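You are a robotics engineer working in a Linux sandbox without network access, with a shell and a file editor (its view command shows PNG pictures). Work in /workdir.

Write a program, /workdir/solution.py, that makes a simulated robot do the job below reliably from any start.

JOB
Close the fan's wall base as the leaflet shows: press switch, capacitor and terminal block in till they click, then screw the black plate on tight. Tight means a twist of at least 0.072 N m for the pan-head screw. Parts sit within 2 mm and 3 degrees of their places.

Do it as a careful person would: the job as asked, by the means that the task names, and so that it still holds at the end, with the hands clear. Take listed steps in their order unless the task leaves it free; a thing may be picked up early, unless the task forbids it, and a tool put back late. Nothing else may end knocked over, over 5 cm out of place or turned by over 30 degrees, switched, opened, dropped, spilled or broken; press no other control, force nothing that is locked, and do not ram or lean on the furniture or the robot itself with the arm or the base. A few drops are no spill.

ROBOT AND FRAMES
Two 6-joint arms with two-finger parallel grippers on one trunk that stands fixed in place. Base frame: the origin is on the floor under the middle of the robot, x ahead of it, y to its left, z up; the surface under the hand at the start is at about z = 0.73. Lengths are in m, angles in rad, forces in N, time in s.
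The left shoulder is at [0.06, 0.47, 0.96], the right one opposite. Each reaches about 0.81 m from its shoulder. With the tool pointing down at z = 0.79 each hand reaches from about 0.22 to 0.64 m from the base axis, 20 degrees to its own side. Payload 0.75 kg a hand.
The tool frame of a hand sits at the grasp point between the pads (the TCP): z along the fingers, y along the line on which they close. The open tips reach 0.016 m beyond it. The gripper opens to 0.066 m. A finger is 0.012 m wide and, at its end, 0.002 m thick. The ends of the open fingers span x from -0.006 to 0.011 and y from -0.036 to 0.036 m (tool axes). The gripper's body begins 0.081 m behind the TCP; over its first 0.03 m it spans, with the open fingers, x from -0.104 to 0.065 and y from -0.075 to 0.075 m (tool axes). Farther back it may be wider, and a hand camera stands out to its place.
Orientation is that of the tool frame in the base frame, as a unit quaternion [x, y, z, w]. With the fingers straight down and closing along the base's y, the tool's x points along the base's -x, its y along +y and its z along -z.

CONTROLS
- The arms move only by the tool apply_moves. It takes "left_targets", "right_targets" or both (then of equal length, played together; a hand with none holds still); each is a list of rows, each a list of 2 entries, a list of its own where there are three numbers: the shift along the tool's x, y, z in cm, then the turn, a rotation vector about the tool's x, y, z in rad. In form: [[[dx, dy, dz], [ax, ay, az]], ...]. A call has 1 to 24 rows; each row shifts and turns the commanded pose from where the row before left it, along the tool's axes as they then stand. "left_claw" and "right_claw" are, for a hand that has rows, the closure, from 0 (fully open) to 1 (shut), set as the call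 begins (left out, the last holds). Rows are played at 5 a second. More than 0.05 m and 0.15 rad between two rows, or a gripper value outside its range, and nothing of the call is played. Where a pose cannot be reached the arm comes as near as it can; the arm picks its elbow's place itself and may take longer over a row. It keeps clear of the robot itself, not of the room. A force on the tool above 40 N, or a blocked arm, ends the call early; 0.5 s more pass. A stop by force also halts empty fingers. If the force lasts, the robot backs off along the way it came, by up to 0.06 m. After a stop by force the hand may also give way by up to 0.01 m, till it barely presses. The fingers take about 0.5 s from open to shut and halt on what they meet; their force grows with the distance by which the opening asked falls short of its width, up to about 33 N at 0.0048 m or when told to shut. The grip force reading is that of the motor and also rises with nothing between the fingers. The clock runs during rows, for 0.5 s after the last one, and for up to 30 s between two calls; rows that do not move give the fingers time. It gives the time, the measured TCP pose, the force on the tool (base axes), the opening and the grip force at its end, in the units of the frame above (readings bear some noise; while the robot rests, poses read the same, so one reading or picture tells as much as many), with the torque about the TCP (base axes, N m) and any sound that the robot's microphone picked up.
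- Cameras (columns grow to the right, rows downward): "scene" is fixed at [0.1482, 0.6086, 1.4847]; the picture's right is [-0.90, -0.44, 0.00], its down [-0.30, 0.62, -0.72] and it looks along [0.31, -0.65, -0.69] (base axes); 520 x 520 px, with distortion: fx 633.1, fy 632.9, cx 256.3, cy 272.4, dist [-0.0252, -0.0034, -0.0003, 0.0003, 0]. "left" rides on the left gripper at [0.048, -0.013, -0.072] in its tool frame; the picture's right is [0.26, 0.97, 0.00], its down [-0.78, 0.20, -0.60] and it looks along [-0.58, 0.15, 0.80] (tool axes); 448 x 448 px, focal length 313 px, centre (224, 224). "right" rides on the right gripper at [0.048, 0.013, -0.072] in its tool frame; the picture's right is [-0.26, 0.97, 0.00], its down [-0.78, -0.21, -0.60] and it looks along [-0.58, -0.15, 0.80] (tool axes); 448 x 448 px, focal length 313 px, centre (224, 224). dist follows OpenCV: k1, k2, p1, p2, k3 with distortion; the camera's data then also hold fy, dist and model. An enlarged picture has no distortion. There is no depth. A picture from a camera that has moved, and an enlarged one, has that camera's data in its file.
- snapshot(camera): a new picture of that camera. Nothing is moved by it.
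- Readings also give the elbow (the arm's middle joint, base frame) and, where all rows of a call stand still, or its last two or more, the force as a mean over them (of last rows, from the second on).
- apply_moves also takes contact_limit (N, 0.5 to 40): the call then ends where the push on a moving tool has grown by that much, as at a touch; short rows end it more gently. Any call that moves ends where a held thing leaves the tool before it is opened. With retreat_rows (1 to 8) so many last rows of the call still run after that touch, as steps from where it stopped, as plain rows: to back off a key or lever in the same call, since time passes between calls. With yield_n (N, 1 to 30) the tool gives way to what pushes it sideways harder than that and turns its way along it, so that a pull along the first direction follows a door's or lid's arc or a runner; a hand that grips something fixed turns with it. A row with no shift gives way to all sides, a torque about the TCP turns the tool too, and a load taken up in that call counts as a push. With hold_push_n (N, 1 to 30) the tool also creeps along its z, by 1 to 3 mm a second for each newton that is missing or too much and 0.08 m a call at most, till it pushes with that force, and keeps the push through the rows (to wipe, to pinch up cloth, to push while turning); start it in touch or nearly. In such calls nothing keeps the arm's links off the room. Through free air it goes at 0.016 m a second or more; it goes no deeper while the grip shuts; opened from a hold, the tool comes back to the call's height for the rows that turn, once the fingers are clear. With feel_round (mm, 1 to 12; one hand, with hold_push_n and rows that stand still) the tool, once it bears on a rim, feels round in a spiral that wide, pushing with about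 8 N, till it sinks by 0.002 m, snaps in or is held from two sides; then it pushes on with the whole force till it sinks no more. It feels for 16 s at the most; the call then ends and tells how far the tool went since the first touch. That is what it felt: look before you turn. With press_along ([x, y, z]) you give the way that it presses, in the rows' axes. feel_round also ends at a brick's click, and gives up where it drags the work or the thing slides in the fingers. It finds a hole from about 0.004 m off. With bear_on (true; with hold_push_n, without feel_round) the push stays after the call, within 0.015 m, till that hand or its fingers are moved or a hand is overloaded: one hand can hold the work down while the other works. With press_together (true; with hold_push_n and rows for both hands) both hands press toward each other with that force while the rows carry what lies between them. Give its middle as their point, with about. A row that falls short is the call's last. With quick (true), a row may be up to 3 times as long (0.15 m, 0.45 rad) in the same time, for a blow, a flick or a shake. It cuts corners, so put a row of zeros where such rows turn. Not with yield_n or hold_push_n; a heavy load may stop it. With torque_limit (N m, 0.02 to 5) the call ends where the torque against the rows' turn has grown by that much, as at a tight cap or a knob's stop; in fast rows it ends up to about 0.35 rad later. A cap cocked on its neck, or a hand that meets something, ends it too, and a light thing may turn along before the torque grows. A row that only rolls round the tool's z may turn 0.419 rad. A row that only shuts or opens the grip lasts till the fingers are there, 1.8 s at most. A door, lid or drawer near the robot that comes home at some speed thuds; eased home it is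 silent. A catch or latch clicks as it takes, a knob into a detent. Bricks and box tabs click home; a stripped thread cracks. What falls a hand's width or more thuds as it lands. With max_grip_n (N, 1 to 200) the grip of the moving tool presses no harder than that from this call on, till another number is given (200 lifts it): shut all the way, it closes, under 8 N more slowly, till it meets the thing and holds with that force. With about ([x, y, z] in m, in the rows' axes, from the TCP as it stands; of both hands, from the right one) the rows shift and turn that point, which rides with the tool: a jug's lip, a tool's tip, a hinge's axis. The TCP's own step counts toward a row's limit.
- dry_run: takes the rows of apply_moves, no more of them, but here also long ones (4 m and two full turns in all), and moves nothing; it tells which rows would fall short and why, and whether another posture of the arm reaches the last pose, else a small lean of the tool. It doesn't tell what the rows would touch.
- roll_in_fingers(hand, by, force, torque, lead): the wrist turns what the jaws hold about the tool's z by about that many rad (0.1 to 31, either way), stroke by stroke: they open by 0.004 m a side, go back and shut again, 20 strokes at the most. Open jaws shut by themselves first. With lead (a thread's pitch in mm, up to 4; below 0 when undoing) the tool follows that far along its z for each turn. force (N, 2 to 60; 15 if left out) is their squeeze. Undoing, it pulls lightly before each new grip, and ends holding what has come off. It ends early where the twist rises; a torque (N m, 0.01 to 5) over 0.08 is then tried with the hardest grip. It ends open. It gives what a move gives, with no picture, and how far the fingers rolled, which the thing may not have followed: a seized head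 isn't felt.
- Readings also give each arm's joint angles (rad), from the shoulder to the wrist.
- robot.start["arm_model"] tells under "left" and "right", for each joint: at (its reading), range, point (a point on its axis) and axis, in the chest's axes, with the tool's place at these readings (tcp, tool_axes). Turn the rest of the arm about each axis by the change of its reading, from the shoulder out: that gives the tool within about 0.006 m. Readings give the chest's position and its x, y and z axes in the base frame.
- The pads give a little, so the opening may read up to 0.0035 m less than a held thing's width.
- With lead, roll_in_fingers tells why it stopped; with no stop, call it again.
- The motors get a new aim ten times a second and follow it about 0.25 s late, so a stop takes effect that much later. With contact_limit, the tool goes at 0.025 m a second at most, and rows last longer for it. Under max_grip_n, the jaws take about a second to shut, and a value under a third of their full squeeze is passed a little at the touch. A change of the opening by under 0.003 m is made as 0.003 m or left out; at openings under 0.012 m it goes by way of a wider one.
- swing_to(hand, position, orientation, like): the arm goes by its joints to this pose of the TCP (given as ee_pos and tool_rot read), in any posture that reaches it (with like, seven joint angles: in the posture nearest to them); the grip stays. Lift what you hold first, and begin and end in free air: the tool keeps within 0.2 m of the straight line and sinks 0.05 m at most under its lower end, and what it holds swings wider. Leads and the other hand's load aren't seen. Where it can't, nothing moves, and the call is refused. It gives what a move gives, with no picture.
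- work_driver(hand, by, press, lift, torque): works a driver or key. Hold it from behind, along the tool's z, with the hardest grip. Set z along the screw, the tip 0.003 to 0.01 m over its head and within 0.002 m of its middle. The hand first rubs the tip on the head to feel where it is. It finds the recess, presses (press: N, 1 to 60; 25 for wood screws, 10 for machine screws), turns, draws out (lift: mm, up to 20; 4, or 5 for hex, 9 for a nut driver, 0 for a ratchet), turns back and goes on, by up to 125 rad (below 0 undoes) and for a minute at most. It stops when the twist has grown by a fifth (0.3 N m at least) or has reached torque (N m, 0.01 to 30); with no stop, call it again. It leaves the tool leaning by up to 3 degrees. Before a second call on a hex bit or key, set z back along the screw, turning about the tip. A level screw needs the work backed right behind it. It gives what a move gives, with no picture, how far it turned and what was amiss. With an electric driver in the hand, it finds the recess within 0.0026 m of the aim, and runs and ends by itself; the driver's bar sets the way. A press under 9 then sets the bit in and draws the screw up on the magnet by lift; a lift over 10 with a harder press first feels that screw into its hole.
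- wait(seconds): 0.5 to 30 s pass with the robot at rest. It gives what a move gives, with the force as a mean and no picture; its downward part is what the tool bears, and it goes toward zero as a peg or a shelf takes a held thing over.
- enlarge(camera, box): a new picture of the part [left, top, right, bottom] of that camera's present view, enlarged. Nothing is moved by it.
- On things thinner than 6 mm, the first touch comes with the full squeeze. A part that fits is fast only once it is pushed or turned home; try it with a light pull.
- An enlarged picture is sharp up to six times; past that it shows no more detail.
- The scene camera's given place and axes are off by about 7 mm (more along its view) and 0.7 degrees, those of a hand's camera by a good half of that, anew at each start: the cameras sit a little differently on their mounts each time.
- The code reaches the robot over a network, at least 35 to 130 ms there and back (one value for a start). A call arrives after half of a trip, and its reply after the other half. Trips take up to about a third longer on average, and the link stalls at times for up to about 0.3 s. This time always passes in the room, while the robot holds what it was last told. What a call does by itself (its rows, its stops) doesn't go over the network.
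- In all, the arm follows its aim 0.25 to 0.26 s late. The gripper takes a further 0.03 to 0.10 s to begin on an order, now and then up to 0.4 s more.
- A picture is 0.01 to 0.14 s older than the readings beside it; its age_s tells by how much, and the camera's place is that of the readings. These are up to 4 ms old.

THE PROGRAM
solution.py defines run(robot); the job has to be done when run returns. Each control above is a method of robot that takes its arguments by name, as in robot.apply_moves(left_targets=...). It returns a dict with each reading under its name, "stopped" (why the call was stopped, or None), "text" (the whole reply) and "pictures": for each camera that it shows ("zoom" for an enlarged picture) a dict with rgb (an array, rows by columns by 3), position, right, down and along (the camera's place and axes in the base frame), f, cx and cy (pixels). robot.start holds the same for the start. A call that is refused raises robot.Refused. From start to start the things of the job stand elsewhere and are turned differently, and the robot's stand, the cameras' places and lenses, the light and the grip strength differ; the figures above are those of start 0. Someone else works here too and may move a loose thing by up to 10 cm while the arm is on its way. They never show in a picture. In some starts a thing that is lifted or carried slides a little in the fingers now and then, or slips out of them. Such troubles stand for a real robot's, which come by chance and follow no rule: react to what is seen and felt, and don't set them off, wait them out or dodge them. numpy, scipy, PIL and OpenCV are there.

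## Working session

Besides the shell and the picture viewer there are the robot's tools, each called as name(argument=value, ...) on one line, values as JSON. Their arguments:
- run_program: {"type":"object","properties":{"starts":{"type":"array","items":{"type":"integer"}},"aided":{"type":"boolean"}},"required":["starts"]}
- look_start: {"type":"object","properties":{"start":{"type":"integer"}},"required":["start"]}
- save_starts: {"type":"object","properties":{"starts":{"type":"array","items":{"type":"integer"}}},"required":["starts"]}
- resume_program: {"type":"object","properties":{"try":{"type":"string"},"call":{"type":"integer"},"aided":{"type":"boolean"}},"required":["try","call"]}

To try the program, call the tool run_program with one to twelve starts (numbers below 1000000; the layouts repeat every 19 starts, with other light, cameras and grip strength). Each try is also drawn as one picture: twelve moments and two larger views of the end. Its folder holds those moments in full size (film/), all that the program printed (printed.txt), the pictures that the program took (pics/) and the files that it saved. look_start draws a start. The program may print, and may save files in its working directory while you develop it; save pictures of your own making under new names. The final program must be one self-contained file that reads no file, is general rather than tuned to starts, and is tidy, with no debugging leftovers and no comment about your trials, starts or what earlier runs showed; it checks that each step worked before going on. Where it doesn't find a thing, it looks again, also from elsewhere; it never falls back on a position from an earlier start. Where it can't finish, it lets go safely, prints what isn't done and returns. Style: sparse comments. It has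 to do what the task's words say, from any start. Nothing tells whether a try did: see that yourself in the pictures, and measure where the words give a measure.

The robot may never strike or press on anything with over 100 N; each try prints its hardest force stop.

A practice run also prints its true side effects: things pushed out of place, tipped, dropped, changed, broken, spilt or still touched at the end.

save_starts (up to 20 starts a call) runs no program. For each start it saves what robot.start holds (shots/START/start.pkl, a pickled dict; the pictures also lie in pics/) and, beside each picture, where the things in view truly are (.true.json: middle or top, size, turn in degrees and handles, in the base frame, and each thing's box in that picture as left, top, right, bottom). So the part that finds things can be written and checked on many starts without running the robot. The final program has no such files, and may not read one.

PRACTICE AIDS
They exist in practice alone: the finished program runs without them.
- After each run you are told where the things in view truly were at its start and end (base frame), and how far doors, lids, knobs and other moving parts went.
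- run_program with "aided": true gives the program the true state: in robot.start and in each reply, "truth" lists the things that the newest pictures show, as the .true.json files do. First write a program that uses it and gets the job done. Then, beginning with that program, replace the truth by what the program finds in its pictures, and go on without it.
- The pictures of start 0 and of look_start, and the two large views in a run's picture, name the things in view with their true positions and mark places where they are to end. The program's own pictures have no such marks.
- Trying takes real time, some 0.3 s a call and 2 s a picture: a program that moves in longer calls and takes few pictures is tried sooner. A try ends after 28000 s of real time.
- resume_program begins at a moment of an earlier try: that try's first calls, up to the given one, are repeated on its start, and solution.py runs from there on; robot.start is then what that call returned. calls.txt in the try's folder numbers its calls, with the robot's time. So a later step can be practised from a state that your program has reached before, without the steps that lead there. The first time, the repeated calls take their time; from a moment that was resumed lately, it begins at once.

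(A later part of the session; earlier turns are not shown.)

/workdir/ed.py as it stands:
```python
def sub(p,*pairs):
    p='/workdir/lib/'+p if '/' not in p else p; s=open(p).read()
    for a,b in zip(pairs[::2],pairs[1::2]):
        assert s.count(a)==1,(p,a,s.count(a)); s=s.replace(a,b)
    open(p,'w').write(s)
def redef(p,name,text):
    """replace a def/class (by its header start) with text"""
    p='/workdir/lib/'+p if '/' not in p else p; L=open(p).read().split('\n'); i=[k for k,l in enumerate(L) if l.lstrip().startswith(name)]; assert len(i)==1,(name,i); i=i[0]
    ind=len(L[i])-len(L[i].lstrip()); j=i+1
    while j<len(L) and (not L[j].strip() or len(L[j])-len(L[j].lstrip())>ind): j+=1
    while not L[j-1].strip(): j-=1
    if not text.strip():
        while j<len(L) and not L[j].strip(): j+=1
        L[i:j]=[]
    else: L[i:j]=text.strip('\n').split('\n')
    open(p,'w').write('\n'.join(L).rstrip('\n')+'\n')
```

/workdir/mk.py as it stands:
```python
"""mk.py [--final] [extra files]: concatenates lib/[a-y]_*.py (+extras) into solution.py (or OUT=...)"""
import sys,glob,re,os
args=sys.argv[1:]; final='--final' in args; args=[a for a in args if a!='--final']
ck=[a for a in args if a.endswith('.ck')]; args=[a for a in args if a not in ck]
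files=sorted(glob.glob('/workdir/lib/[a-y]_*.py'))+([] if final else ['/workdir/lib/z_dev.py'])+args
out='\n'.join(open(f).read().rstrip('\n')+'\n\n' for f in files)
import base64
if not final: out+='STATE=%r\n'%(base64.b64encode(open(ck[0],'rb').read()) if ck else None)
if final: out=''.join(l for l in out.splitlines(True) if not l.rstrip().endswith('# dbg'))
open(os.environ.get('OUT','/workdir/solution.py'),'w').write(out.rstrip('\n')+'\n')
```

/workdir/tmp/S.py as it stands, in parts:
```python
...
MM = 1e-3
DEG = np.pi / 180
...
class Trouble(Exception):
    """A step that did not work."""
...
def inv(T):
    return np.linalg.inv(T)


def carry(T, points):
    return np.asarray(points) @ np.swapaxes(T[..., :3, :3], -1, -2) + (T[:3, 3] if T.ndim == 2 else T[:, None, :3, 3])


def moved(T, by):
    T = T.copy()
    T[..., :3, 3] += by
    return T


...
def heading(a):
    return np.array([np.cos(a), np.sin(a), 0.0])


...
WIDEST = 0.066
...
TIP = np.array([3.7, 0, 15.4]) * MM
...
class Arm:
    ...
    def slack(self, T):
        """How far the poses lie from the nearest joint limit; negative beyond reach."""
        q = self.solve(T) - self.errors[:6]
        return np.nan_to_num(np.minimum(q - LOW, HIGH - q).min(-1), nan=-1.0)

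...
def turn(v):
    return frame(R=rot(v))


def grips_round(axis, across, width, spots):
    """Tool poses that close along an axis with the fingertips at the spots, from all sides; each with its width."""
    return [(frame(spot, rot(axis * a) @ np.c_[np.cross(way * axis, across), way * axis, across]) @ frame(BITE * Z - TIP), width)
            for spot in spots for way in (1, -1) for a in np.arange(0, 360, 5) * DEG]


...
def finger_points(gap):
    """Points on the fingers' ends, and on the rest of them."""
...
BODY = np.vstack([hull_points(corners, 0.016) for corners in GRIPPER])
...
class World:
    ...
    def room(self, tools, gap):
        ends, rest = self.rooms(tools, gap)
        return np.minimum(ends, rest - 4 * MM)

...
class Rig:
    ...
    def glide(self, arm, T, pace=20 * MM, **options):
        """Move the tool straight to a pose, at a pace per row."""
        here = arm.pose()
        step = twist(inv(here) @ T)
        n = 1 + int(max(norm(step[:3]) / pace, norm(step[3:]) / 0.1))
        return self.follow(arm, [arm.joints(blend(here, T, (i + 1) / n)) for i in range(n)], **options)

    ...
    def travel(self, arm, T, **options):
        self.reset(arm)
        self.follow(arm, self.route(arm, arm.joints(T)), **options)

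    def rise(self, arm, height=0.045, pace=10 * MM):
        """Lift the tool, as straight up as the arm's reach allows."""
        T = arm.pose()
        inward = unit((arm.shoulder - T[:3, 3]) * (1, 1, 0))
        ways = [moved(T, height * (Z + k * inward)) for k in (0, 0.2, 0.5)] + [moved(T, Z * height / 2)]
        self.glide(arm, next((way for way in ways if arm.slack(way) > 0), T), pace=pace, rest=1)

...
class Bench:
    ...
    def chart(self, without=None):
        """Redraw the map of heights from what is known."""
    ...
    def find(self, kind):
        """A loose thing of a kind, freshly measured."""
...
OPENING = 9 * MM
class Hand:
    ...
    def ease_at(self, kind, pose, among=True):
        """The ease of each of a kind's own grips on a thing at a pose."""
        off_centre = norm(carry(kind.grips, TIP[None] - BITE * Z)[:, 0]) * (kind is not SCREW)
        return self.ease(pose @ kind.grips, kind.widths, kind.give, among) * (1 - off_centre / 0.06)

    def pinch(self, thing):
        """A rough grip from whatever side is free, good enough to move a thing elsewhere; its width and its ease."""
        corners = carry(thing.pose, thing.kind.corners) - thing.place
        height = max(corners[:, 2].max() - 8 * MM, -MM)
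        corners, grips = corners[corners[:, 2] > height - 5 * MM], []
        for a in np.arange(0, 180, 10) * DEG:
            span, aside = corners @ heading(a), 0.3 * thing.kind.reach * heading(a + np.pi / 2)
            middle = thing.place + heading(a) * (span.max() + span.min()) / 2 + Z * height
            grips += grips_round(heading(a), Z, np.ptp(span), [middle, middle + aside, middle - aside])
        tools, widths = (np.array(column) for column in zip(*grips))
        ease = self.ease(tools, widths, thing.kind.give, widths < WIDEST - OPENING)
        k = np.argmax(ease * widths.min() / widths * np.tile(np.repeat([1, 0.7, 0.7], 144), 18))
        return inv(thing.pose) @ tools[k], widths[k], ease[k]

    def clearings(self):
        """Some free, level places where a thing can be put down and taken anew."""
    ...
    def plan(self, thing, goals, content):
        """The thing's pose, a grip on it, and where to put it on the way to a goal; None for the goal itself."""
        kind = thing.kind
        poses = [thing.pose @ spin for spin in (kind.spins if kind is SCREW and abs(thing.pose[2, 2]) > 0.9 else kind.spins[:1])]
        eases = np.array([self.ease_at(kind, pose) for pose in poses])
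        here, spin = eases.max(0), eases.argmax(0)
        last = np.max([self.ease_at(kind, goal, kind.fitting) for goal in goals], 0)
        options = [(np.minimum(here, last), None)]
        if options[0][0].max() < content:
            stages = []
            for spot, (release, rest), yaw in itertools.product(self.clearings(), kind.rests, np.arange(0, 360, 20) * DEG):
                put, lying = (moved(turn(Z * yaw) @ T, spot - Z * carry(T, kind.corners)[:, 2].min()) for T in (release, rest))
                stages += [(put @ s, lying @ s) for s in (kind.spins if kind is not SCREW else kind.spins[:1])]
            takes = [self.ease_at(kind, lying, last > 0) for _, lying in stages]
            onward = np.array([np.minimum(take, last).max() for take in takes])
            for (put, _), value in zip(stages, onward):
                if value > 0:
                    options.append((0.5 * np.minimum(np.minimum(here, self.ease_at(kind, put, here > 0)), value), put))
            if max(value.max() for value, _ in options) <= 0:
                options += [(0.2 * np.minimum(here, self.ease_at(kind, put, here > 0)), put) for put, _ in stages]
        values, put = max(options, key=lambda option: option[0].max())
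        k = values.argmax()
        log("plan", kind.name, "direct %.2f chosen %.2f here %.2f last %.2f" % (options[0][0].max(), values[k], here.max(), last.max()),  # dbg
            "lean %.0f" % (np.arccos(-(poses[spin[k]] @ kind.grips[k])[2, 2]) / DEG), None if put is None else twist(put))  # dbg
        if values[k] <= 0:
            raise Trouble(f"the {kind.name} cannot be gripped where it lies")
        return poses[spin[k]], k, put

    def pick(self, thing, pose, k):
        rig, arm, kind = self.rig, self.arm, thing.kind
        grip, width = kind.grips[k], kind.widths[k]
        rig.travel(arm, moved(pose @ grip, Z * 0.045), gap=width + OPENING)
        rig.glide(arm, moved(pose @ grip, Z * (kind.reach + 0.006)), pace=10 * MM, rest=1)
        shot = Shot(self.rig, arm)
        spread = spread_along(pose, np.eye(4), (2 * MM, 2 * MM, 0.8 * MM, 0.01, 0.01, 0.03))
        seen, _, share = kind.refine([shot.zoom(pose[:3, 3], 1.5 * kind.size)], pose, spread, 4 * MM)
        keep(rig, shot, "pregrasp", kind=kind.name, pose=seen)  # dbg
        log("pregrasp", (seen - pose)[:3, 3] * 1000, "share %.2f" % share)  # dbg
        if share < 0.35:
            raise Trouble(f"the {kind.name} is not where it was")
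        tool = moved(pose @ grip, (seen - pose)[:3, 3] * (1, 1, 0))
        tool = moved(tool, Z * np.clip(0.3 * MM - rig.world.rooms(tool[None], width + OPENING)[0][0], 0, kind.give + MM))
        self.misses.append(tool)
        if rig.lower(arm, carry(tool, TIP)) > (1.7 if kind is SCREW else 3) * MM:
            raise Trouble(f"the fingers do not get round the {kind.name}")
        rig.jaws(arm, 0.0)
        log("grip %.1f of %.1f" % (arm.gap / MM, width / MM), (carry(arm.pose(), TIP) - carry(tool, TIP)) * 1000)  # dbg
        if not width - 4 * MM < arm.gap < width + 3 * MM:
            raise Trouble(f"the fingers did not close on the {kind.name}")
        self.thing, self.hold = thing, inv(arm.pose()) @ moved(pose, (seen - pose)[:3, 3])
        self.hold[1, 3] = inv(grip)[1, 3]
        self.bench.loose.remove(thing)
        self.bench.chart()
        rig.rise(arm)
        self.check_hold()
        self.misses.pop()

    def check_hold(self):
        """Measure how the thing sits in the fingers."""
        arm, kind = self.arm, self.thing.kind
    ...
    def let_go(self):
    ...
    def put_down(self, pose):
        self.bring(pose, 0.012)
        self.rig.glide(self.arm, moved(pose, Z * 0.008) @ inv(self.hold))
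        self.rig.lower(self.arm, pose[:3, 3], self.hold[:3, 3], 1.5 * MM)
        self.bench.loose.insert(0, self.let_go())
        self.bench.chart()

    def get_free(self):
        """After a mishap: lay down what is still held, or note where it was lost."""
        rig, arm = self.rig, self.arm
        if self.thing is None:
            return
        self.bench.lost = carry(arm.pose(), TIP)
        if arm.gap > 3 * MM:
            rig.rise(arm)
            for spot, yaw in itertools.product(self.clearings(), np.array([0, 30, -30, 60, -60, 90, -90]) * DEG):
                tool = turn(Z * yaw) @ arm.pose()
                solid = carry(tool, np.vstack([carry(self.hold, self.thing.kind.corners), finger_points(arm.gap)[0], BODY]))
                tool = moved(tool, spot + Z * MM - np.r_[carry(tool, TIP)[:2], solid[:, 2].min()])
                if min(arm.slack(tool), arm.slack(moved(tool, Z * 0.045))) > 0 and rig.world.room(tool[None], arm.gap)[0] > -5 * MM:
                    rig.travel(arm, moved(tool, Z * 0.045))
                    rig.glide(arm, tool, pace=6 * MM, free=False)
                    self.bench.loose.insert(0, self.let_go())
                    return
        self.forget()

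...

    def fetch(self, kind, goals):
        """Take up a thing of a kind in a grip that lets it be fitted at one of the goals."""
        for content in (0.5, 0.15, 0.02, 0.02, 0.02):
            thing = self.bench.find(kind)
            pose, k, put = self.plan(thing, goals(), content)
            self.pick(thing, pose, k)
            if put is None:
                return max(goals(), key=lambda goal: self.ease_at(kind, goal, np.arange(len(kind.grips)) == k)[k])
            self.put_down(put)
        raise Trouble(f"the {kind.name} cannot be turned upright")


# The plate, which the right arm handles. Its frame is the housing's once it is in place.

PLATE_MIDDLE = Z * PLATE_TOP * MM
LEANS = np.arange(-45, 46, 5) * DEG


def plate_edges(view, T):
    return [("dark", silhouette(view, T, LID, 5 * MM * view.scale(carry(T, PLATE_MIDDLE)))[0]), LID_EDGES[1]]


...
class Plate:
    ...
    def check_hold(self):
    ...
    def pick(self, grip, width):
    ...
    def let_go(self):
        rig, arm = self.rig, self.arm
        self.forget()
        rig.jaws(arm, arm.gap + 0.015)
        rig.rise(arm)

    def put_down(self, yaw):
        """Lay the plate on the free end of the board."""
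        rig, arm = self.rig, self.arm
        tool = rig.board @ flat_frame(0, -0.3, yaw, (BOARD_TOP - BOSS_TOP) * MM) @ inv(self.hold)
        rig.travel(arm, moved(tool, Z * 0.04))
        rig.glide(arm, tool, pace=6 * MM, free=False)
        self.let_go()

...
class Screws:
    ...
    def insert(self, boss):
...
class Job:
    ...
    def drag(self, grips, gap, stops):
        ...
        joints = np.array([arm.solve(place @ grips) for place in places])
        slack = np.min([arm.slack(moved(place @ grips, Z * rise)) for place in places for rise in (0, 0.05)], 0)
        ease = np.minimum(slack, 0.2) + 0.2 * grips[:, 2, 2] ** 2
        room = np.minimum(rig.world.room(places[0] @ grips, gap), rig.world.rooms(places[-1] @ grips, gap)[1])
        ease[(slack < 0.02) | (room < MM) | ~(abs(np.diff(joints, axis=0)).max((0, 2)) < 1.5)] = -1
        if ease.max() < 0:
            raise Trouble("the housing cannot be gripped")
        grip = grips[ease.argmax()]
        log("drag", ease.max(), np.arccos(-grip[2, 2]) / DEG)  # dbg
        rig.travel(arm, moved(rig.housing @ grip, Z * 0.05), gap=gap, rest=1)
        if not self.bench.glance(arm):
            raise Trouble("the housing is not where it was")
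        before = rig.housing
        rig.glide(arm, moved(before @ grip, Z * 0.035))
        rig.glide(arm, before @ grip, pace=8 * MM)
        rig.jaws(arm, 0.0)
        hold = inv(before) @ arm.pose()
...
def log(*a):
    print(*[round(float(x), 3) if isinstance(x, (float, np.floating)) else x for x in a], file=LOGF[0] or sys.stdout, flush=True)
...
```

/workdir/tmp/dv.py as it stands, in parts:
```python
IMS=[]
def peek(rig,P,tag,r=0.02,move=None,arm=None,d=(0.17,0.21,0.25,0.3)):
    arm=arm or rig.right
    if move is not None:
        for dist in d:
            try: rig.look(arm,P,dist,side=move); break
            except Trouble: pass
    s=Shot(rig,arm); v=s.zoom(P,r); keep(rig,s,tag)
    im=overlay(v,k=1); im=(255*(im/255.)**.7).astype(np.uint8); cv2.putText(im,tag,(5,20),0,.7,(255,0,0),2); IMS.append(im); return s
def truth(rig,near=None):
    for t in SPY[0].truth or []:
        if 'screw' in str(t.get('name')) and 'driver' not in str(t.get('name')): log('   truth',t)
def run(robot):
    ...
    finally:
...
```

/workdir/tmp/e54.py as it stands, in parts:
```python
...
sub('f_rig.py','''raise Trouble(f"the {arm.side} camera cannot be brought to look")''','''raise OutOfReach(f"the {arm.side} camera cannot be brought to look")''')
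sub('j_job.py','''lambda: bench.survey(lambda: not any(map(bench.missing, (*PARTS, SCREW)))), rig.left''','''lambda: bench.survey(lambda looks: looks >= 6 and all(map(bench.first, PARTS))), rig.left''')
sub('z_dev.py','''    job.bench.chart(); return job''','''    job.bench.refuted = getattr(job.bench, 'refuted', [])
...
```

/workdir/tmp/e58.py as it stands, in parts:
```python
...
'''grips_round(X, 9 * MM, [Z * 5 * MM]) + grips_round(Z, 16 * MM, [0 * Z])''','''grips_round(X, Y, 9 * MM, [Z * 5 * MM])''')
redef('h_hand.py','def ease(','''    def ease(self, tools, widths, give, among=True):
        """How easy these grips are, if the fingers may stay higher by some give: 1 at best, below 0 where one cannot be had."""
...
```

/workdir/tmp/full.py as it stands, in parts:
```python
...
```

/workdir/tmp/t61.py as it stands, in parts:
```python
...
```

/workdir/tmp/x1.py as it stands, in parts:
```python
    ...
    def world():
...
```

```bash
cd /workdir; cat > tmp/e59.py <<'EOF'
from ed import *
redef('h_hand.py','def pinch(','''
    def pinch(self, thing):
        """A rough grip from whatever side is free, good enough to move a thing elsewhere; its width and its ease."""
        corners = carry(thing.pose, thing.kind.corners) - thing.place
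        height = max(corners[:, 2].max() - 8 * MM, -MM)
        corners, grips = corners[corners[:, 2] > height - 5 * MM], []
        for a, aside in itertools.product(np.arange(0, 180, 10) * DEG, (0, 0.3, -0.3)):
            span = corners @ heading(a)
            spot = heading(a) * (span.max() + span.min()) / 2 + heading(a + np.pi / 2) * aside * thing.kind.reach + Z * height
            grips += [(*grip, 1 - abs(aside)) for grip in grips_round(heading(a), Z, np.ptp(span), [thing.place + spot])]
        tools, widths, centred = (np.array(column) for column in zip(*grips))
        ease = self.ease(tools, widths, thing.kind.give, widths < WIDEST - OPENING)
        k = np.argmax(ease * centred / widths)
        return inv(thing.pose) @ tools[k], widths[k], ease[k]
''')
sub('h_hand.py',
'''"""The thing's pose, a grip on it, and where to put it on the way to a goal; None for the goal itself."""''',
'''"""The thing's pose, a grip on it, where to put it on the way to a goal (None for the goal itself), and how easy that is."""''',
'''np.arccos(-(poses[spin[k]] @ kind.grips[k])[2, 2]) / DEG)''','''np.arccos(np.clip(-(poses[spin[k]] @ kind.grips[k])[2, 2], -1, 1)) / DEG)''',
'''        if values[k] <= 0:
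            raise Trouble(f"the {kind.name} cannot be gripped where it lies")
        return poses[spin[k]], k, put
''','''        return poses[spin[k]], k, put, values[k]
''',
'''    def pick(self, thing, pose, k):
        rig, arm, kind = self.rig, self.arm, thing.kind
        grip, width = kind.grips[k], kind.widths[k]
''','''    def pick(self, thing, pose, grip, width, rough=False):
        rig, arm, kind = self.rig, self.arm, thing.kind
''',
'''        if not width - 4 * MM < arm.gap < width + 3 * MM:''','''        if not (3 * MM if rough else width - 4 * MM) < arm.gap < width + 3 * MM:''',
'''        rig.rise(arm)
        self.check_hold()
        self.misses.pop()
''','''        rig.rise(arm)
        arm.held = carry(self.hold, kind.corners)
        if not rough:
            self.check_hold()
            self.misses.pop()
''')
redef('h_hand.py','def get_free(','''
    def lay_aside(self):
        """Lay the thing down on a clearing, however it sits in the fingers."""
        rig, arm, tools, turns = self.rig, self.arm, [], []
        solid = np.vstack([carry(self.hold, self.thing.kind.corners), finger_points(arm.gap)[0], BODY])
        for spot, yaw in itertools.product(self.clearings(), np.arange(-180, 180, 15) * DEG):
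            tool = turn(Z * yaw) @ arm.pose()
            tools.append(moved(tool, spot + Z * MM - np.r_[carry(tool, TIP)[:2], carry(tool, solid)[:, 2].min()]))
            turns.append(abs(yaw))
        tools = np.reshape(tools, (-1, 4, 4))
        margins = arm.slack(tools) / 0.2, arm.slack(moved(tools, Z * 0.045)) / 0.2, rig.world.room(tools, arm.gap + OPENING) / (5 * MM) + 1
        ease = np.minimum(np.min(margins, 0), 1) * (1 - 0.05 * np.array(turns))
        if arm.gap < 3 * MM or ease.max(initial=0) <= 0:
            raise Trouble(f"the {self.thing.kind.name} cannot be laid down")
        rig.travel(arm, moved(tools[ease.argmax()], Z * 0.045))
        rig.glide(arm, tools[ease.argmax()], pace=6 * MM, free=False)
        self.bench.loose.insert(0, self.let_go())
        self.bench.chart()

    def get_free(self):
        """After a mishap: lay down what is still held, or note where it was lost."""
        if self.thing is not None:
            self.bench.lost = carry(self.arm.pose(), TIP)
            self.rig.rise(self.arm)
            self.lay_aside()
''')
redef('h_hand.py','def fetch(','''
    def fetch(self, kind, goals):
        """Take up a thing of a kind in a grip that lets it be fitted at one of the goals."""
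        for content in (0.5, 0.15, 0.15, 0.02, 0.02, 0.02):
            thing = self.bench.find(kind)
            pose, k, put, ease = self.plan(thing, goals(), content)
            grip, width, rough_ease = self.pinch(thing) if ease < min(content, 0.1) else (None, None, 0)
            log("pinch %.2f" % rough_ease, width) if grip is not None else None  # dbg
            if rough_ease > max(3 * ease, 0):
                self.pick(thing, thing.pose, grip, width, rough=True)
                self.lay_aside()
            elif ease <= 0:
                self.bench.loose.append(self.bench.loose.pop(self.bench.loose.index(thing)))
                raise Trouble(f"the {kind.name} cannot be gripped where it lies")
            else:
                self.pick(thing, pose, kind.grips[k], kind.widths[k])
                if put is None:
                    return max(goals(), key=lambda goal: self.ease_at(kind, goal, np.arange(len(kind.grips)) == k)[k])
                self.put_down(put)
        raise Trouble(f"the {kind.name} cannot be turned upright")
''')
sub('j_job.py','np.arccos(-grip[2, 2]) / DEG','np.arccos(np.clip(-grip[2, 2], -1, 1)) / DEG')
EOF
PYTHONPATH=. python tmp/e59.py && OUT=tmp/S.py python mk.py && python chk.py tmp/S.py; cd tmp; sed -i 's/try: pose,k,put=hand.plan(th,goals,.5); e=.*/pose,k,put,val=hand.plan(th,goals,.5); e="" if val>0 else "FAIL"/; /except Trouble: e=/d' t59.py; python t61.py; (python t59.py 0 > o0 &  python t59.py 1 > o1; wait; sort -n o0 o1)
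```

```text
3 switch (536, 84) dist 0.613 now 0.99 w24 lean 15 | before y-drag 0.99 w24 lean 15 | bare 0.99 w24 lean 15
4 switch (569, 19) dist 0.680 now 0.95 w34 lean 40 | before y-drag 0.96 w34 lean 40 | bare 0.96 w34 lean 40
8 switch (577, 89) dist 0.643 now 0.98 w25 lean 30 | before y-drag 0.98 w25 lean 30 | bare 0.98 w25 lean 30
5 screw (625, 275) dist 0.599 now 0.99 w9 lean 20 | before y-drag 0.99 w9 lean 20 | bare 0.99 w9 lean 15
8 screw (571, 138) dist 0.610 now 0.99 w16 lean 15 | before y-drag 0.95 w14 lean 25 | bare 0.95 w14 lean 25
15 screw (396, 211) dist 0.424 now 1.00 w10 lean nan | before y-drag 1.00 w9 lean 5 | bare 1.00 w9 lean nan
17 screw (616, 184) dist 0.625 now 0.93 w14 lean 30 | before y-drag 0.93 w14 lean 30 | bare 0.93 w14 lean 30
12 screw (622, 64) dist 0.694 now 0.44 w17 lean 40 | before y-drag 0.44 w17 lean 40 | bare 0.44 w17 lean 40
18 screw (565, 30) dist 0.670 now 0.29 w9 lean 30 | before y-drag 0.97 w9 lean 35 | bare 0.97 w9 lean 35
1 screw (564, 181) dist 0.581 now 0.93 w9 lean 30 | before y-drag 0.93 w9 lean 30 | bare 1.00 w9 lean 5
6 screw (560, 121) dist 0.610 now 0.99 w9 lean 25 | before y-drag 0.99 w9 lean 25 | bare 0.99 w9 lean 15
18 switch (443, 203) dist 0.467 now 1.00 w24 lean 0 | before y-drag 1.00 w24 lean 0 | bare 1.00 w24 lean 0
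0 swi d-.90 c.24 h1 l1 25° | cap d.35 c.37 h1 l1 15° | ter d.40 c.48 h1 l1 45° | scr d-.84 c.48 h1 l1 17° | scr d.96 c.96 h1 l1 38° | scr d-1 c.48 h1 l1 37° | scr d.26 c.48 h1 l.99 7°
1 swi d-.90 c.23 h.47 l1 0° | cap d.06 c.47 h1 l1 40° | ter d-.90 c.25 h1 l1 50° | scr d-1 c.48 h.99 l1 32° | scr d-1 c.07 h.14 l1 47° @[564 181 733] | scrFAIL d-.13 c-.13 h-.13 l.99 23° @[448 216 742] | scr d.96 c.96 h1 l.99 33°
2 swi d-.18 c.24 h1 l1 0° | cap d1 c1 h1 l1 0° | ter d-.12 c.45 h1 l1 35° | scr d.09 c.48 h1 l1 3° | scr d.30 c.48 h1 l1 37° | scr d.96 c.96 h1 l.99 33° | scr d.96 c.96 h1 l.99 38°
3 swiFAIL d-.90 c-.18 h-.90 l1 170° @[536  84 746] | cap d.82 c.82 h1 l1 45° | ter d.13 c.48 h1 l1 45° | scr d-1 c.48 h.98 l1 37° | scr d-1 c.48 h1 l1 37° | scr d.96 c.96 h1 l.99 38° | scr d.14 c.48 h1 l.99 2°
4 swiFAIL d-.90 c-.18 h-.90 l1 170° @[569  19 746] | cap d.24 c.47 h1 l1 40° | ter d-.89 c.44 h1 l1 35° | scr d.65 c.65 h1 l1 43° | scr d-1 c.48 h1 l1 7° | scr d.98 c.98 h1 l1 30° | scr d.96 c.96 h1 l.99 33°
5 swi d.78 c.78 h.93 l1 50° | cap d.49 c.49 h1 l1 40° | ter d-.90 c.44 h1 l1 35° | scr d.69 c.69 h1 l1 38° | scr d.96 c.96 h.99 l1 38° | scr d.96 c.96 h1 l1 33°
6 swi d.92 c.92 h1 l1 7° | cap d-.90 c.41 h1 l1 45° | ter d.40 c.48 h1 l1 45° | scr d-1 c.48 h1 l1 32° | scrFAIL d-1 c-.20 h-.07 l1 167° @[560 121 733] | scr d-1 c.46 h.91 l1 22° | scr d-1 c.48 h1 l.99 13°
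7 swi d-.21 c.24 h.94 l1 0° | cap d.81 c.81 h1 l1 45° | ter d1 c1 h1 l1 5° | scr d.96 c.96 h1 l1 38° | scr d-1 c.48 h1 l1 12° | scr d.95 c.95 h1 l1 28° | scr d.96 c.96 h1 l.99 33°
8 swiFAIL d-.90 c-.18 h-.90 l1 10° @[577  89 746] | cap d-.90 c.47 h1 l1 40° | ter d1 c1 h1 l1 5° | scr d.55 c.55 h1 l1 23° | scrFAIL d-1 c-.20 h-1 l1 168° @[571 138 733] | scr d-1 c.34 h.68 l1 37° | scr d-1 c.48 h1 l.99 8°
9 swi d.49 c.49 h1 l1 45° | cap d.97 c.97 h1 l1 38° | ter d-.90 c.44 h1 l1 50° | scr d-.89 c.48 h1 l1 37° | scr d-1 c.48 h1 l1 20° | scr d.96 c.96 h1 l.99 33° | scr d.96 c.96 h1 l.99 38°
10 swi d.49 c.49 h.99 l1 45° | cap d.35 c.47 h1 l1 45° | ter d-.90 c.44 h1 l1 45° | scr d-1 c.48 h1 l1 27° | scr d-.30 c.48 h1 l1 12° | scr d.96 c.96 h1 l1 38° | scr d.96 c.96 h1 l.99 38°
11 swi d1 c1 h1 l1 0° | cap d.02 c.43 h1 l1 45° | ter d.51 c.51 h1 l1 55° | scr d.96 c.96 h1 l1 38° | scr d.03 c.48 h1 l1 12° | scr d.69 c.69 h1 l1 23°
12 swi d.92 c.92 h1 l1 12° | cap d-.90 c.47 h1 l1 40° | ter d-.62 c.41 h1 l1 45° | scr d-1 c.48 h1 l1 9° | scrFAIL d-1 c-.20 h-1 l1 168° @[622  64 733] | scr d.96 c.96 h1 l.99 38° | scr d-1 c.48 h1 l.99 12°
13 swi d.37 c.37 h.65 l1 13° | cap d.82 c.82 h1 l1 45° | ter d-.90 c.44 h1 l1 45° | scr d.59 c.59 h1 l1 43° | scr d-1 c.48 h1 l1 7° | scr d.23 c.48 h1 l.99 13° | scr d.12 c.35 h.70 l.99 13°
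14 swi d-.56 c.24 h1 l1 0° | cap d-.90 c.37 h1 l1 0° | ter d.51 c.51 h1 l1 55° | scr d-1 c.48 h1 l1 27° | scr d.95 c.95 h1 l1 28° | scr d-1 c.48 h1 l1 2°
15 swi d-.83 c.24 h1 l1 0° | cap d.14 c.42 h1 l1 35° | ter d-.17 c.25 h1 l1 15° | scr d.26 c.48 h1 l1 22° | scr d-1 c.48 h1 l1 28° | scr d-1 c.48 h1 l1 27° | scrFAIL d-1 c-.20 h-1 l.99 168° @[396 211 742]
16 swi d-.90 c.29 h1 l1 0° | cap d-.90 c.37 h1 l1 0° | ter d-.90 c.44 h1 l1 40° | scr d.95 c.95 h1 l1 28° | scrFAIL d-1 c-.20 h-.38 l1 168° @[492 177 742] | scr d.96 c.96 h1 l.99 33° | scr d.95 c.95 h1 l.99 28°
17 swi d1 c1 h1 l1 0° | cap d.06 c.43 h1 l1 44° | ter d1 c1 h1 l1 5° | scr d.95 c.95 h1 l1 28° | scr d-1 c.48 h1 l1 32° | scrFAIL d-1 c-.20 h-1 l1 168° @[616 184 733] | scr d.58 c.58 h1 l.99 38°
18 swi d-.75 c.24 h.48 l1 15° | cap d-.70 c.47 h1 l1 40° | ter d-.90 c.20 h.82 l1 25° | scrFAIL d-1 c-.20 h-.90 l1 168° @[445 257 742] | scr d.96 c.96 h1 l1 33° | scrFAIL d-1 c-.20 h-.18 l1 90° @[565  30 738] | scr d-1 c.26 h.51 l.99 4°/workdir/tmp/t61.py:11: RuntimeWarning: invalid value encountered in arccos
  g,w,e=hand.pinch(th); return '%.2f w%.0f lean %.0f'%(e,w/MM,np.degrees(np.arccos(-(th.pose@g)[2,2])))
```

```bash
cd /workdir; python mk.py tmp/dv.py tmp/full.py && python chk.py solution.py; cp -r lib lib_bak_054
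```

```text
(no output)
```

run_program(starts=[0,1,2,3,4,5,6,7,8,9], aided=true)

```text
start 0: the program ran to its end; ended at 3111 s after 1612 calls; force stops 0; side effects: none; picture: runs/054_start0/film.png
truly, at the start (base frame, m): black hanger plate middle [0.481, -0.304, 0.748], turned 176.0 degrees; rotary switch block middle [0.593, 0.128, 0.756], turned -18.0 degrees; plug-in capacitor middle [0.463, 0.116, 0.746], turned -152.0 degrees; terminal block middle [0.591, 0.313, 0.747], turned -136.0 degrees; pan-head screw middle [0.542, 0.237, 0.743], turned -41.0 degrees; pan-head screw middle [0.523, 0.325, 0.743], turned -135.0 degrees; pan-head screw middle [0.412, 0.254, 0.733], turned -167.0 degrees; pan-head screw middle [0.6, 0.2, 0.743], turned 2.0 degrees; open base housing middle [0.513, -0.054, 0.769], turned -90.0 degrees; cradle board middle [0.513, -0.058, 0.749], turned -90.0 degrees; green screwdriver middle [0.451, 0.247, 0.754], turned -90.0 degrees; wall base leaflet middle [0.746, -0.083, 0.863], turned -91.0 degrees
truly, at the end (base frame, m): black hanger plate middle [0.416, 0.039, 0.796], turned -92.0 degrees; pan-head screw middle [0.46, 0.317, 0.742], turned 5.0 degrees; pan-head screw middle [0.446, 0.405, 0.742], turned -88.0 degrees; pan-head screw middle [0.482, 0.363, 0.747], turned 109.0 degrees; pan-head screw middle [0.561, 0.32, 0.733], turned 166.0 degrees; green screwdriver middle [0.369, 0.331, 0.754], turned -93.0 degrees; open base housing middle [0.416, 0.028, 0.769], turned -92.0 degrees; yellow t-shirt middle [0.729, -0.453, 0.765], its own corners (two of the hem, then the upper outer ends) [[0.81, -0.458, 0.732], [0.734, -0.476, 0.731], [0.713, -0.355, 0.731], [0.79, -0.526, 0.733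]], the middle of its top edge [0.637, -0.4, 0.732], 17% lying open
fastening screw 1: the fingers did not close on the screw
fastening screw 1: a hole in the plate cannot be seen
fastening screw 1: the right camera cannot be brought to look
fastening screw 1: the fingers did not close on the screw
fastening screw 1: a move was stopped: stopped in row 4 (left hand): the held thing left the tool; the commanded pose is now the measured one
fastening screw 1: a hole in the plate cannot be seen
fastening screw 1: a hole in the plate cannot be seen
fastening screw 1: a hole in the plate cannot be seen

start 1: the program ran to its end; ended at 2272 s after 1185 calls; force stops 1, the hardest at 40 N; side effects: none; picture: runs/054_start1/film.png
truly, at the start (base frame, m): black hanger plate middle [0.4, -0.345, 0.748], turned 130.0 degrees; rotary switch block middle [0.531, 0.114, 0.756], turned 178.0 degrees; plug-in capacitor middle [0.477, 0.317, 0.746], turned 98.0 degrees; terminal block middle [0.358, 0.087, 0.744], turned -63.0 degrees; pan-head screw middle [0.564, 0.213, 0.738], turned 8.0 degrees; pan-head screw middle [0.561, 0.185, 0.733], turned 155.0 degrees; pan-head screw middle [0.485, 0.145, 0.742], turned 144.0 degrees; pan-head screw middle [0.494, 0.258, 0.742], turned 90.0 degrees; green screwdriver middle [0.401, 0.247, 0.754], turned -90.0 degrees; open base housing middle [0.463, -0.054, 0.769], turned -90.0 degrees; cradle board middle [0.463, -0.058, 0.749], turned -90.0 degrees; blue shorts middle [0.702, 0.333, 0.763], its own corners (two of the hem, then the upper outer ends) [[0.754, 0.324, 0.731], [0.749, 0.441, 0.731], [0.641, 0.456, 0.733], [0.614, 0.306, 0.733]], the middle of its top edge [0.685, 0.411, 0.731], 18%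 lying open
truly, at the end (base frame, m): black hanger plate middle [0.386, -0.26, 0.748], turned -94.0 degrees; rotary switch block middle [0.403, 0.108, 0.779], turned 86.0 degrees; plug-in capacitor middle [0.399, 0.053, 0.783], turned 88.0 degrees; terminal block middle [0.396, -0.001, 0.777], turned 86.0 degrees; pan-head screw middle [0.562, 0.209, 0.733], turned -100.0 degrees; pan-head screw middle [0.352, -0.163, 0.746], turned 118.0 degrees; pan-head screw middle [0.431, 0.228, 0.742], turned 140.0 degrees; pan-head screw middle [0.447, 0.341, 0.742], turned 87.0 degrees; green screwdriver middle [0.353, 0.334, 0.754], turned -93.0 degrees; yellow t-shirt middle [0.679, -0.453, 0.765], its own corners (two of the hem, then the upper outer ends) [[0.76, -0.457, 0.732], [0.684, -0.476, 0.731], [0.663, -0.354, 0.731], [0.74, -0.526, 0.733]], the middle of its top edge [0.588, -0.4, 0.732], 17% lying open; open base housing middle [0.398, 0.036, 0.779], turned -94.0 degrees; blue shorts middle [0.702, 0.333, 0.763], its own corners (two of the hem, then the upper outer ends) [[0.754, 0.324, 0.731], [0.749, 0.441, 0.731], [0.641, 0.456, 0.733], [0.614, 0.306, 0.733]], the middle of its top edge [0.685, 0.411, 0.731], 18% lying open
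fastening screw 1: a hole in the plate cannot be seen
fastening screw 1: the plate does not lie inside the rim
fastening screw 1: a hole in the plate cannot be seen
fastening screw 1: a screw's head cannot be seen
fastening screw 1: the fingers did not close on the screw
fastening screw 1: a move was stopped: stopped in row 2 (right hand): the force on the tool passed its limit at 40 N (the readings are from after the stop); the commanded pose is now the measured one
fastening screw 1: the housing is nowhere to be seen
fastening screw 1: the housing is nowhere to be seen

start 2: the program ran to its end; ended at 5654 s after 3736 calls; force stops 0; side effects: none; picture: runs/054_start2/film.png
truly, at the start (base frame, m): black hanger plate middle [0.424, -0.445, 0.748], turned -4.0 degrees; rotary switch block middle [0.61, 0.014, 0.756], turned 20.0 degrees; plug-in capacitor middle [0.571, 0.077, 0.751], turned -90.0 degrees; terminal block middle [0.544, 0.158, 0.747], turned -69.0 degrees; pan-head screw middle [0.502, 0.162, 0.742], turned -54.0 degrees; pan-head screw middle [0.537, 0.051, 0.742], turned 66.0 degrees; pan-head screw middle [0.562, 0.036, 0.742], turned -102.0 degrees; pan-head screw middle [0.41, 0.102, 0.737], turned 179.0 degrees; open base housing middle [0.513, -0.204, 0.769], turned -90.0 degrees; cradle board middle [0.513, -0.208, 0.749], turned -90.0 degrees; green screwdriver middle [0.451, 0.097, 0.754], turned -90.0 degrees; wall base leaflet middle [0.753, -0.262, 0.863], turned -97.0 degrees
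truly, at the end (base frame, m): black hanger plate middle [0.416, 0.038, 0.803], turned -93.0 degrees; pan-head screw middle [0.429, 0.393, 0.742], turned -56.0 degrees; pan-head screw middle [0.465, 0.128, 0.802], turned 77.0 degrees; pan-head screw middle [0.38, 0.133, 0.79], turned 80.0 degrees; pan-head screw middle [0.39, -0.058, 0.789], turned 130.0 degrees; green screwdriver middle [0.374, 0.331, 0.754], turned -93.0 degrees; open base housing middle [0.419, 0.028, 0.776], turned -93.0 degrees
laying the plate on: the plate does not lie inside the rim
laying the plate on: the plate does not lie inside the rim
fastening screw 2: matmul: Input operand 1 has a mismatch in its core dimension 0, with gufunc signature (n?,k),(k,m?)->(n?,m?) (size 1790 is different from 1791)
fastening screw 2: matmul: Input operand 1 has a mismatch in its core dimension 0, with gufunc signature (n?,k),(k,m?)->(n?,m?) (size 1790 is different from 1791)
fastening screw 2: matmul: Input operand 1 has a mismatch in its core dimension 0, with gufunc signature (n?,k),(k,m?)->(n?,m?) (size 1790 is different from 1791)
fastening screw 3: matmul: Input operand 1 has a mismatch in its core dimension 0, with gufunc signature (n?,k),(k,m?)->(n?,m?) (size 1790 is different from 1791)
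fastening screw 3: matmul: Input operand 1 has a mismatch in its core dimension 0, with gufunc signature (n?,k),(k,m?)->(n?,m?) (size 1790 is different from 1791)
fastening screw 3: matmul: Input operand 1 has a mismatch in its core dimension 0, with gufunc signature (n?,k),(k,m?)->(n?,m?) (size 1790 is different from 1791)
fastening screw 4: the screw is nowhere to be seen
fastening screw 4: a move was stopped: stopped in row 4 (left hand): the held thing left the tool; the commanded pose is now the measured one
fastening screw 4: a move was stopped: stopped in row 4 (left hand): the held thing left the tool; the commanded pose is now the measured one
fastening screw 4: the screw is nowhere to be seen
fastening screw 4: the screw is nowhere to be seen
fastening screw 4: the fingers did not close on the screw
fastening screw 4: a move was stopped: stopped in row 6 (left hand): the held thing left the tool; the commanded pose is now the measured one
fastening screw 4: the housing is nowhere to be seen

start 3: the simulator could not run this start; take another

start 4: the simulator could not run this start; take another

start 5: the simulator could not run this start; take another

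start 6: the simulator could not run this start; take another

start 7: the simulator could not run this start; take another

start 8: the simulator could not run this start; take another

start 9: the program ran to its end; ended at 3001 s after 1609 calls; force stops 1, the hardest at 41 N; side effects: none; picture: runs/054_start9/film.png
truly, at the start (base frame, m): black hanger plate middle [0.463, -0.403, 0.748], turned -90.0 degrees; rotary switch block middle [0.518, 0.114, 0.761], turned -113.0 degrees; plug-in capacitor middle [0.563, 0.167, 0.745], turned 52.0 degrees; terminal block middle [0.52, 0.241, 0.747], turned -111.0 degrees; pan-head screw middle [0.4, 0.078, 0.742], turned 150.0 degrees; pan-head screw middle [0.359, 0.232, 0.738], turned 137.0 degrees; pan-head screw middle [0.488, 0.174, 0.742], turned 133.0 degrees; pan-head screw middle [0.447, 0.262, 0.742], turned 157.0 degrees; green screwdriver middle [0.401, 0.197, 0.754], turned -90.0 degrees; open base housing middle [0.463, -0.104, 0.769], turned -90.0 degrees; cradle board middle [0.463, -0.108, 0.749], turned -90.0 degrees
truly, at the end (base frame, m): black hanger plate middle [0.416, 0.025, 0.796], turned -94.0 degrees; pan-head screw middle [0.38, 0.119, 0.788], turned 67.0 degrees; pan-head screw middle [0.502, 0.377, 0.747], turned 41.0 degrees; pan-head screw middle [0.458, 0.288, 0.742], turned 130.0 degrees; pan-head screw middle [0.423, 0.378, 0.742], turned 154.0 degrees; green screwdriver middle [0.373, 0.316, 0.754], turned -94.0 degrees; yellow t-shirt middle [0.679, -0.503, 0.765], its own corners (two of the hem, then the upper outer ends) [[0.76, -0.508, 0.732], [0.684, -0.526, 0.731], [0.663, -0.405, 0.731], [0.74, -0.576, 0.733]], the middle of its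 top edge [0.587, -0.45, 0.732], 17% lying open; open base housing middle [0.415, 0.014, 0.769], turned -94.0 degrees; blue shorts middle [0.702, 0.283, 0.763], its own corners (two of the hem, then the upper outer ends) [[0.754, 0.274, 0.731], [0.749, 0.391, 0.731], [0.641, 0.405, 0.733], [0.614, 0.256, 0.733]], the middle of its top edge [0.686, 0.361, 0.731], 18% lying open
pressing in the capacitor: the capacitor has shifted in the fingers
pressing in the terminal block: the terminal block does not click home
pressing in the terminal block: a move was stopped: stopped in row 3 (left hand): the force on the tool passed its limit at 41 N (the readings are from after the stop); the commanded pose is now the measured one
fastening screw 1: a screw's head cannot be seen
fastening screw 1: the fingers did not close on the screw
fastening screw 1: a place is beyond the right arm's reach
fastening screw 1: a hole in the plate cannot be seen
fastening screw 1: a hole in the plate cannot be seen
fastening screw 1: matmul: Input operand 1 has a mismatch in its core dimension 0, with gufunc signature (n?,k),(k,m?)->(n?,m?) (size 1790 is different from 1791)
fastening screw 1: matmul: Input operand 1 has a mismatch in its core dimension 0, with gufunc signature (n?,k),(k,m?)->(n?,m?) (size 1792 is different from 1791)
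fastening screw 1: matmul: Input operand 1 has a mismatch in its core dimension 0, with gufunc signature (n?,k),(k,m?)->(n?,m?) (size 1790 is different from 1791)
```

```bash
cd /workdir; ls runs | tail -12; for s in 3 4 5 6 7 8; do ls runs/054_start$s 2>/dev/null | head -20 | tr '\n' ' '; echo; done; for s in 0 1 2 9; do echo "## $s"; grep -a "^=== STEP\|^TROUBLE\|^end" runs/054_start$s/out.txt | cut -c1-170; done; df -h /workdir | tail -1; du -sh runs
```

```text
053_start17
053_start18
054_start0
054_start1
054_start2
054_start3
054_start4
054_start5
054_start6
054_start7
054_start8
054_start9
log00.pkl log01.pkl out.txt pics printed.txt s01.ck s02.ck solution.py 
log00.pkl log01.pkl out.txt pics printed.txt s01.ck s02.ck solution.py 
log00.pkl log01.pkl out.txt pics printed.txt s01.ck s02.ck solution.py 
log00.pkl log01.pkl out.txt pics printed.txt s01.ck s02.ck solution.py 
log00.pkl log01.pkl out.txt pics printed.txt s01.ck s02.ck solution.py 
log00.pkl log01.pkl out.txt pics printed.txt s01.ck s02.ck solution.py 
## 0
=== STEP 0 calibrating call 0 time 0
=== STEP 1 bringing the board near call 52 time 107.8
=== STEP 2 finding the parts call 95 time 185.8
=== STEP 3 pressing in the switch call 237 time 282.0
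=== STEP 4 pressing in the capacitor call 327 time 473.4
=== STEP 5 pressing in the terminal block call 455 time 728.8
=== STEP 6 laying the plate on call 545 time 896.2
=== STEP 7 fastening screw 1 call 603 time 1016.8
TROUBLE fastening screw 1 : the fingers did not close on the screw call 655 
TROUBLE fastening screw 1 : a hole in the plate cannot be seen call 763 
TROUBLE fastening screw 1 : the right camera cannot be brought to look call 852 
TROUBLE fastening screw 1 : the fingers did not close on the screw call 977 
TROUBLE fastening screw 1 : a move was stopped: stopped in row 4 (left hand): the held thing left the tool; the commanded pose is now the measured one call 1094 
TROUBLE fastening screw 1 : a hole in the plate cannot be seen call 1302 
TROUBLE fastening screw 1 : a hole in the plate cannot be seen call 1433 
TROUBLE fastening screw 1 : a hole in the plate cannot be seen call 1599 
end 1612 3110.8
## 1
=== STEP 0 calibrating call 0 time 0
=== STEP 1 bringing the board near call 48 time 101.2
=== STEP 2 finding the parts call 91 time 174.3
=== STEP 3 pressing in the switch call 213 time 262.7
=== STEP 4 pressing in the capacitor call 302 time 449.8
=== STEP 5 pressing in the terminal block call 391 time 636.5
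=== STEP 6 laying the plate on call 476 time 803.5
=== STEP 7 fastening screw 1 call 526 time 911.0
TROUBLE fastening screw 1 : a hole in the plate cannot be seen call 610 
TROUBLE fastening screw 1 : the plate does not lie inside the rim call 713 
TROUBLE fastening screw 1 : a hole in the plate cannot be seen call 865 
TROUBLE fastening screw 1 : a screw's head cannot be seen call 971 
TROUBLE fastening screw 1 : the fingers did not close on the screw call 1022 
TROUBLE fastening screw 1 : a move was stopped: stopped in row 2 (right hand): the force on the tool passed its limit at 40 N (the readings are from after the stop); the 
TROUBLE fastening screw 1 : the housing is nowhere to be seen call 1147 
TROUBLE fastening screw 1 : the housing is nowhere to be seen call 1180 
end 1185 2271.6
## 2
=== STEP 0 calibrating call 0 time 0
=== STEP 1 bringing the board near call 50 time 108.5
=== STEP 2 finding the parts call 91 time 188.2
=== STEP 3 pressing in the switch call 204 time 273.1
=== STEP 4 pressing in the capacitor call 296 time 470.3
=== STEP 5 pressing in the terminal block call 349 time 581.7
=== STEP 6 laying the plate on call 439 time 760.0
TROUBLE laying the plate on : the plate does not lie inside the rim call 496 
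TROUBLE laying the plate on : the plate does not lie inside the rim call 543 
=== STEP 7 fastening screw 1 call 600 time 1114.7
=== STEP 8 fastening screw 2 call 826 time 1547.7
TROUBLE fastening screw 2 : matmul: Input operand 1 has a mismatch in its core dimension 0, with gufunc signature (n?,k),(k,m?)->(n?,m?) (size 1790 is different from 1791
TROUBLE fastening screw 2 : matmul: Input operand 1 has a mismatch in its core dimension 0, with gufunc signature (n?,k),(k,m?)->(n?,m?) (size 1790 is different from 1791
TROUBLE fastening screw 2 : matmul: Input operand 1 has a mismatch in its core dimension 0, with gufunc signature (n?,k),(k,m?)->(n?,m?) (size 1790 is different from 1791
=== STEP 9 fastening screw 3 call 1288 time 2308.9
TROUBLE fastening screw 3 : matmul: Input operand 1 has a mismatch in its core dimension 0, with gufunc signature (n?,k),(k,m?)->(n?,m?) (size 1790 is different from 1791
TROUBLE fastening screw 3 : matmul: Input operand 1 has a mismatch in its core dimension 0, with gufunc signature (n?,k),(k,m?)->(n?,m?) (size 1790 is different from 1791
TROUBLE fastening screw 3 : matmul: Input operand 1 has a mismatch in its core dimension 0, with gufunc signature (n?,k),(k,m?)->(n?,m?) (size 1790 is different from 1791
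=== STEP 10 fastening screw 4 call 1756 time 3090.0
TROUBLE fastening screw 4 : the screw is nowhere to be seen call 1954 
TROUBLE fastening screw 4 : a move was stopped: stopped in row 4 (left hand): the held thing left the tool; the commanded pose is now the measured one call 2298 
TROUBLE fastening screw 4 : a move was stopped: stopped in row 4 (left hand): the held thing left the tool; the commanded pose is now the measured one call 2643 
TROUBLE fastening screw 4 : the screw is nowhere to be seen call 2977 
TROUBLE fastening screw 4 : the screw is nowhere to be seen call 3303 
TROUBLE fastening screw 4 : the fingers did not close on the screw call 3630 
TROUBLE fastening screw 4 : a move was stopped: stopped in row 6 (left hand): the held thing left the tool; the commanded pose is now the measured one call 3697 
TROUBLE fastening screw 4 : the housing is nowhere to be seen call 3731 
end 3736 5653.9
## 9
=== STEP 0 calibrating call 0 time 0
=== STEP 1 bringing the board near call 50 time 105.2
=== STEP 2 finding the parts call 91 time 181.1
=== STEP 3 pressing in the switch call 224 time 275.3
=== STEP 4 pressing in the capacitor call 287 time 412.8
TROUBLE pressing in the capacitor : the capacitor has shifted in the fingers call 351 
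=== STEP 5 pressing in the terminal block call 422 time 676.9
TROUBLE pressing in the terminal block : the terminal block does not click home call 514 
TROUBLE pressing in the terminal block : a move was stopped: stopped in row 3 (left hand): the force on the tool passed its limit at 41 N (the readings are from after the
=== STEP 6 laying the plate on call 645 time 1098.5
=== STEP 7 fastening screw 1 call 694 time 1208.5
TROUBLE fastening screw 1 : a screw's head cannot be seen call 796 
TROUBLE fastening screw 1 : the fingers did not close on the screw call 899 
TROUBLE fastening screw 1 : a place is beyond the right arm's reach call 1044 
TROUBLE fastening screw 1 : a hole in the plate cannot be seen call 1202 
TROUBLE fastening screw 1 : a hole in the plate cannot be seen call 1350 
TROUBLE fastening screw 1 : matmul: Input operand 1 has a mismatch in its core dimension 0, with gufunc signature (n?,k),(k,m?)->(n?,m?) (size 1790 is different from 1791
TROUBLE fastening screw 1 : matmul: Input operand 1 has a mismatch in its core dimension 0, with gufunc signature (n?,k),(k,m?)->(n?,m?) (size 1792 is different from 1791
TROUBLE fastening screw 1 : matmul: Input operand 1 has a mismatch in its core dimension 0, with gufunc signature (n?,k),(k,m?)->(n?,m?) (size 1790 is different from 1791
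end 1609 3001.0
/dev/vda        252G  8.1G   74G  10% /
5.9G	runs
```

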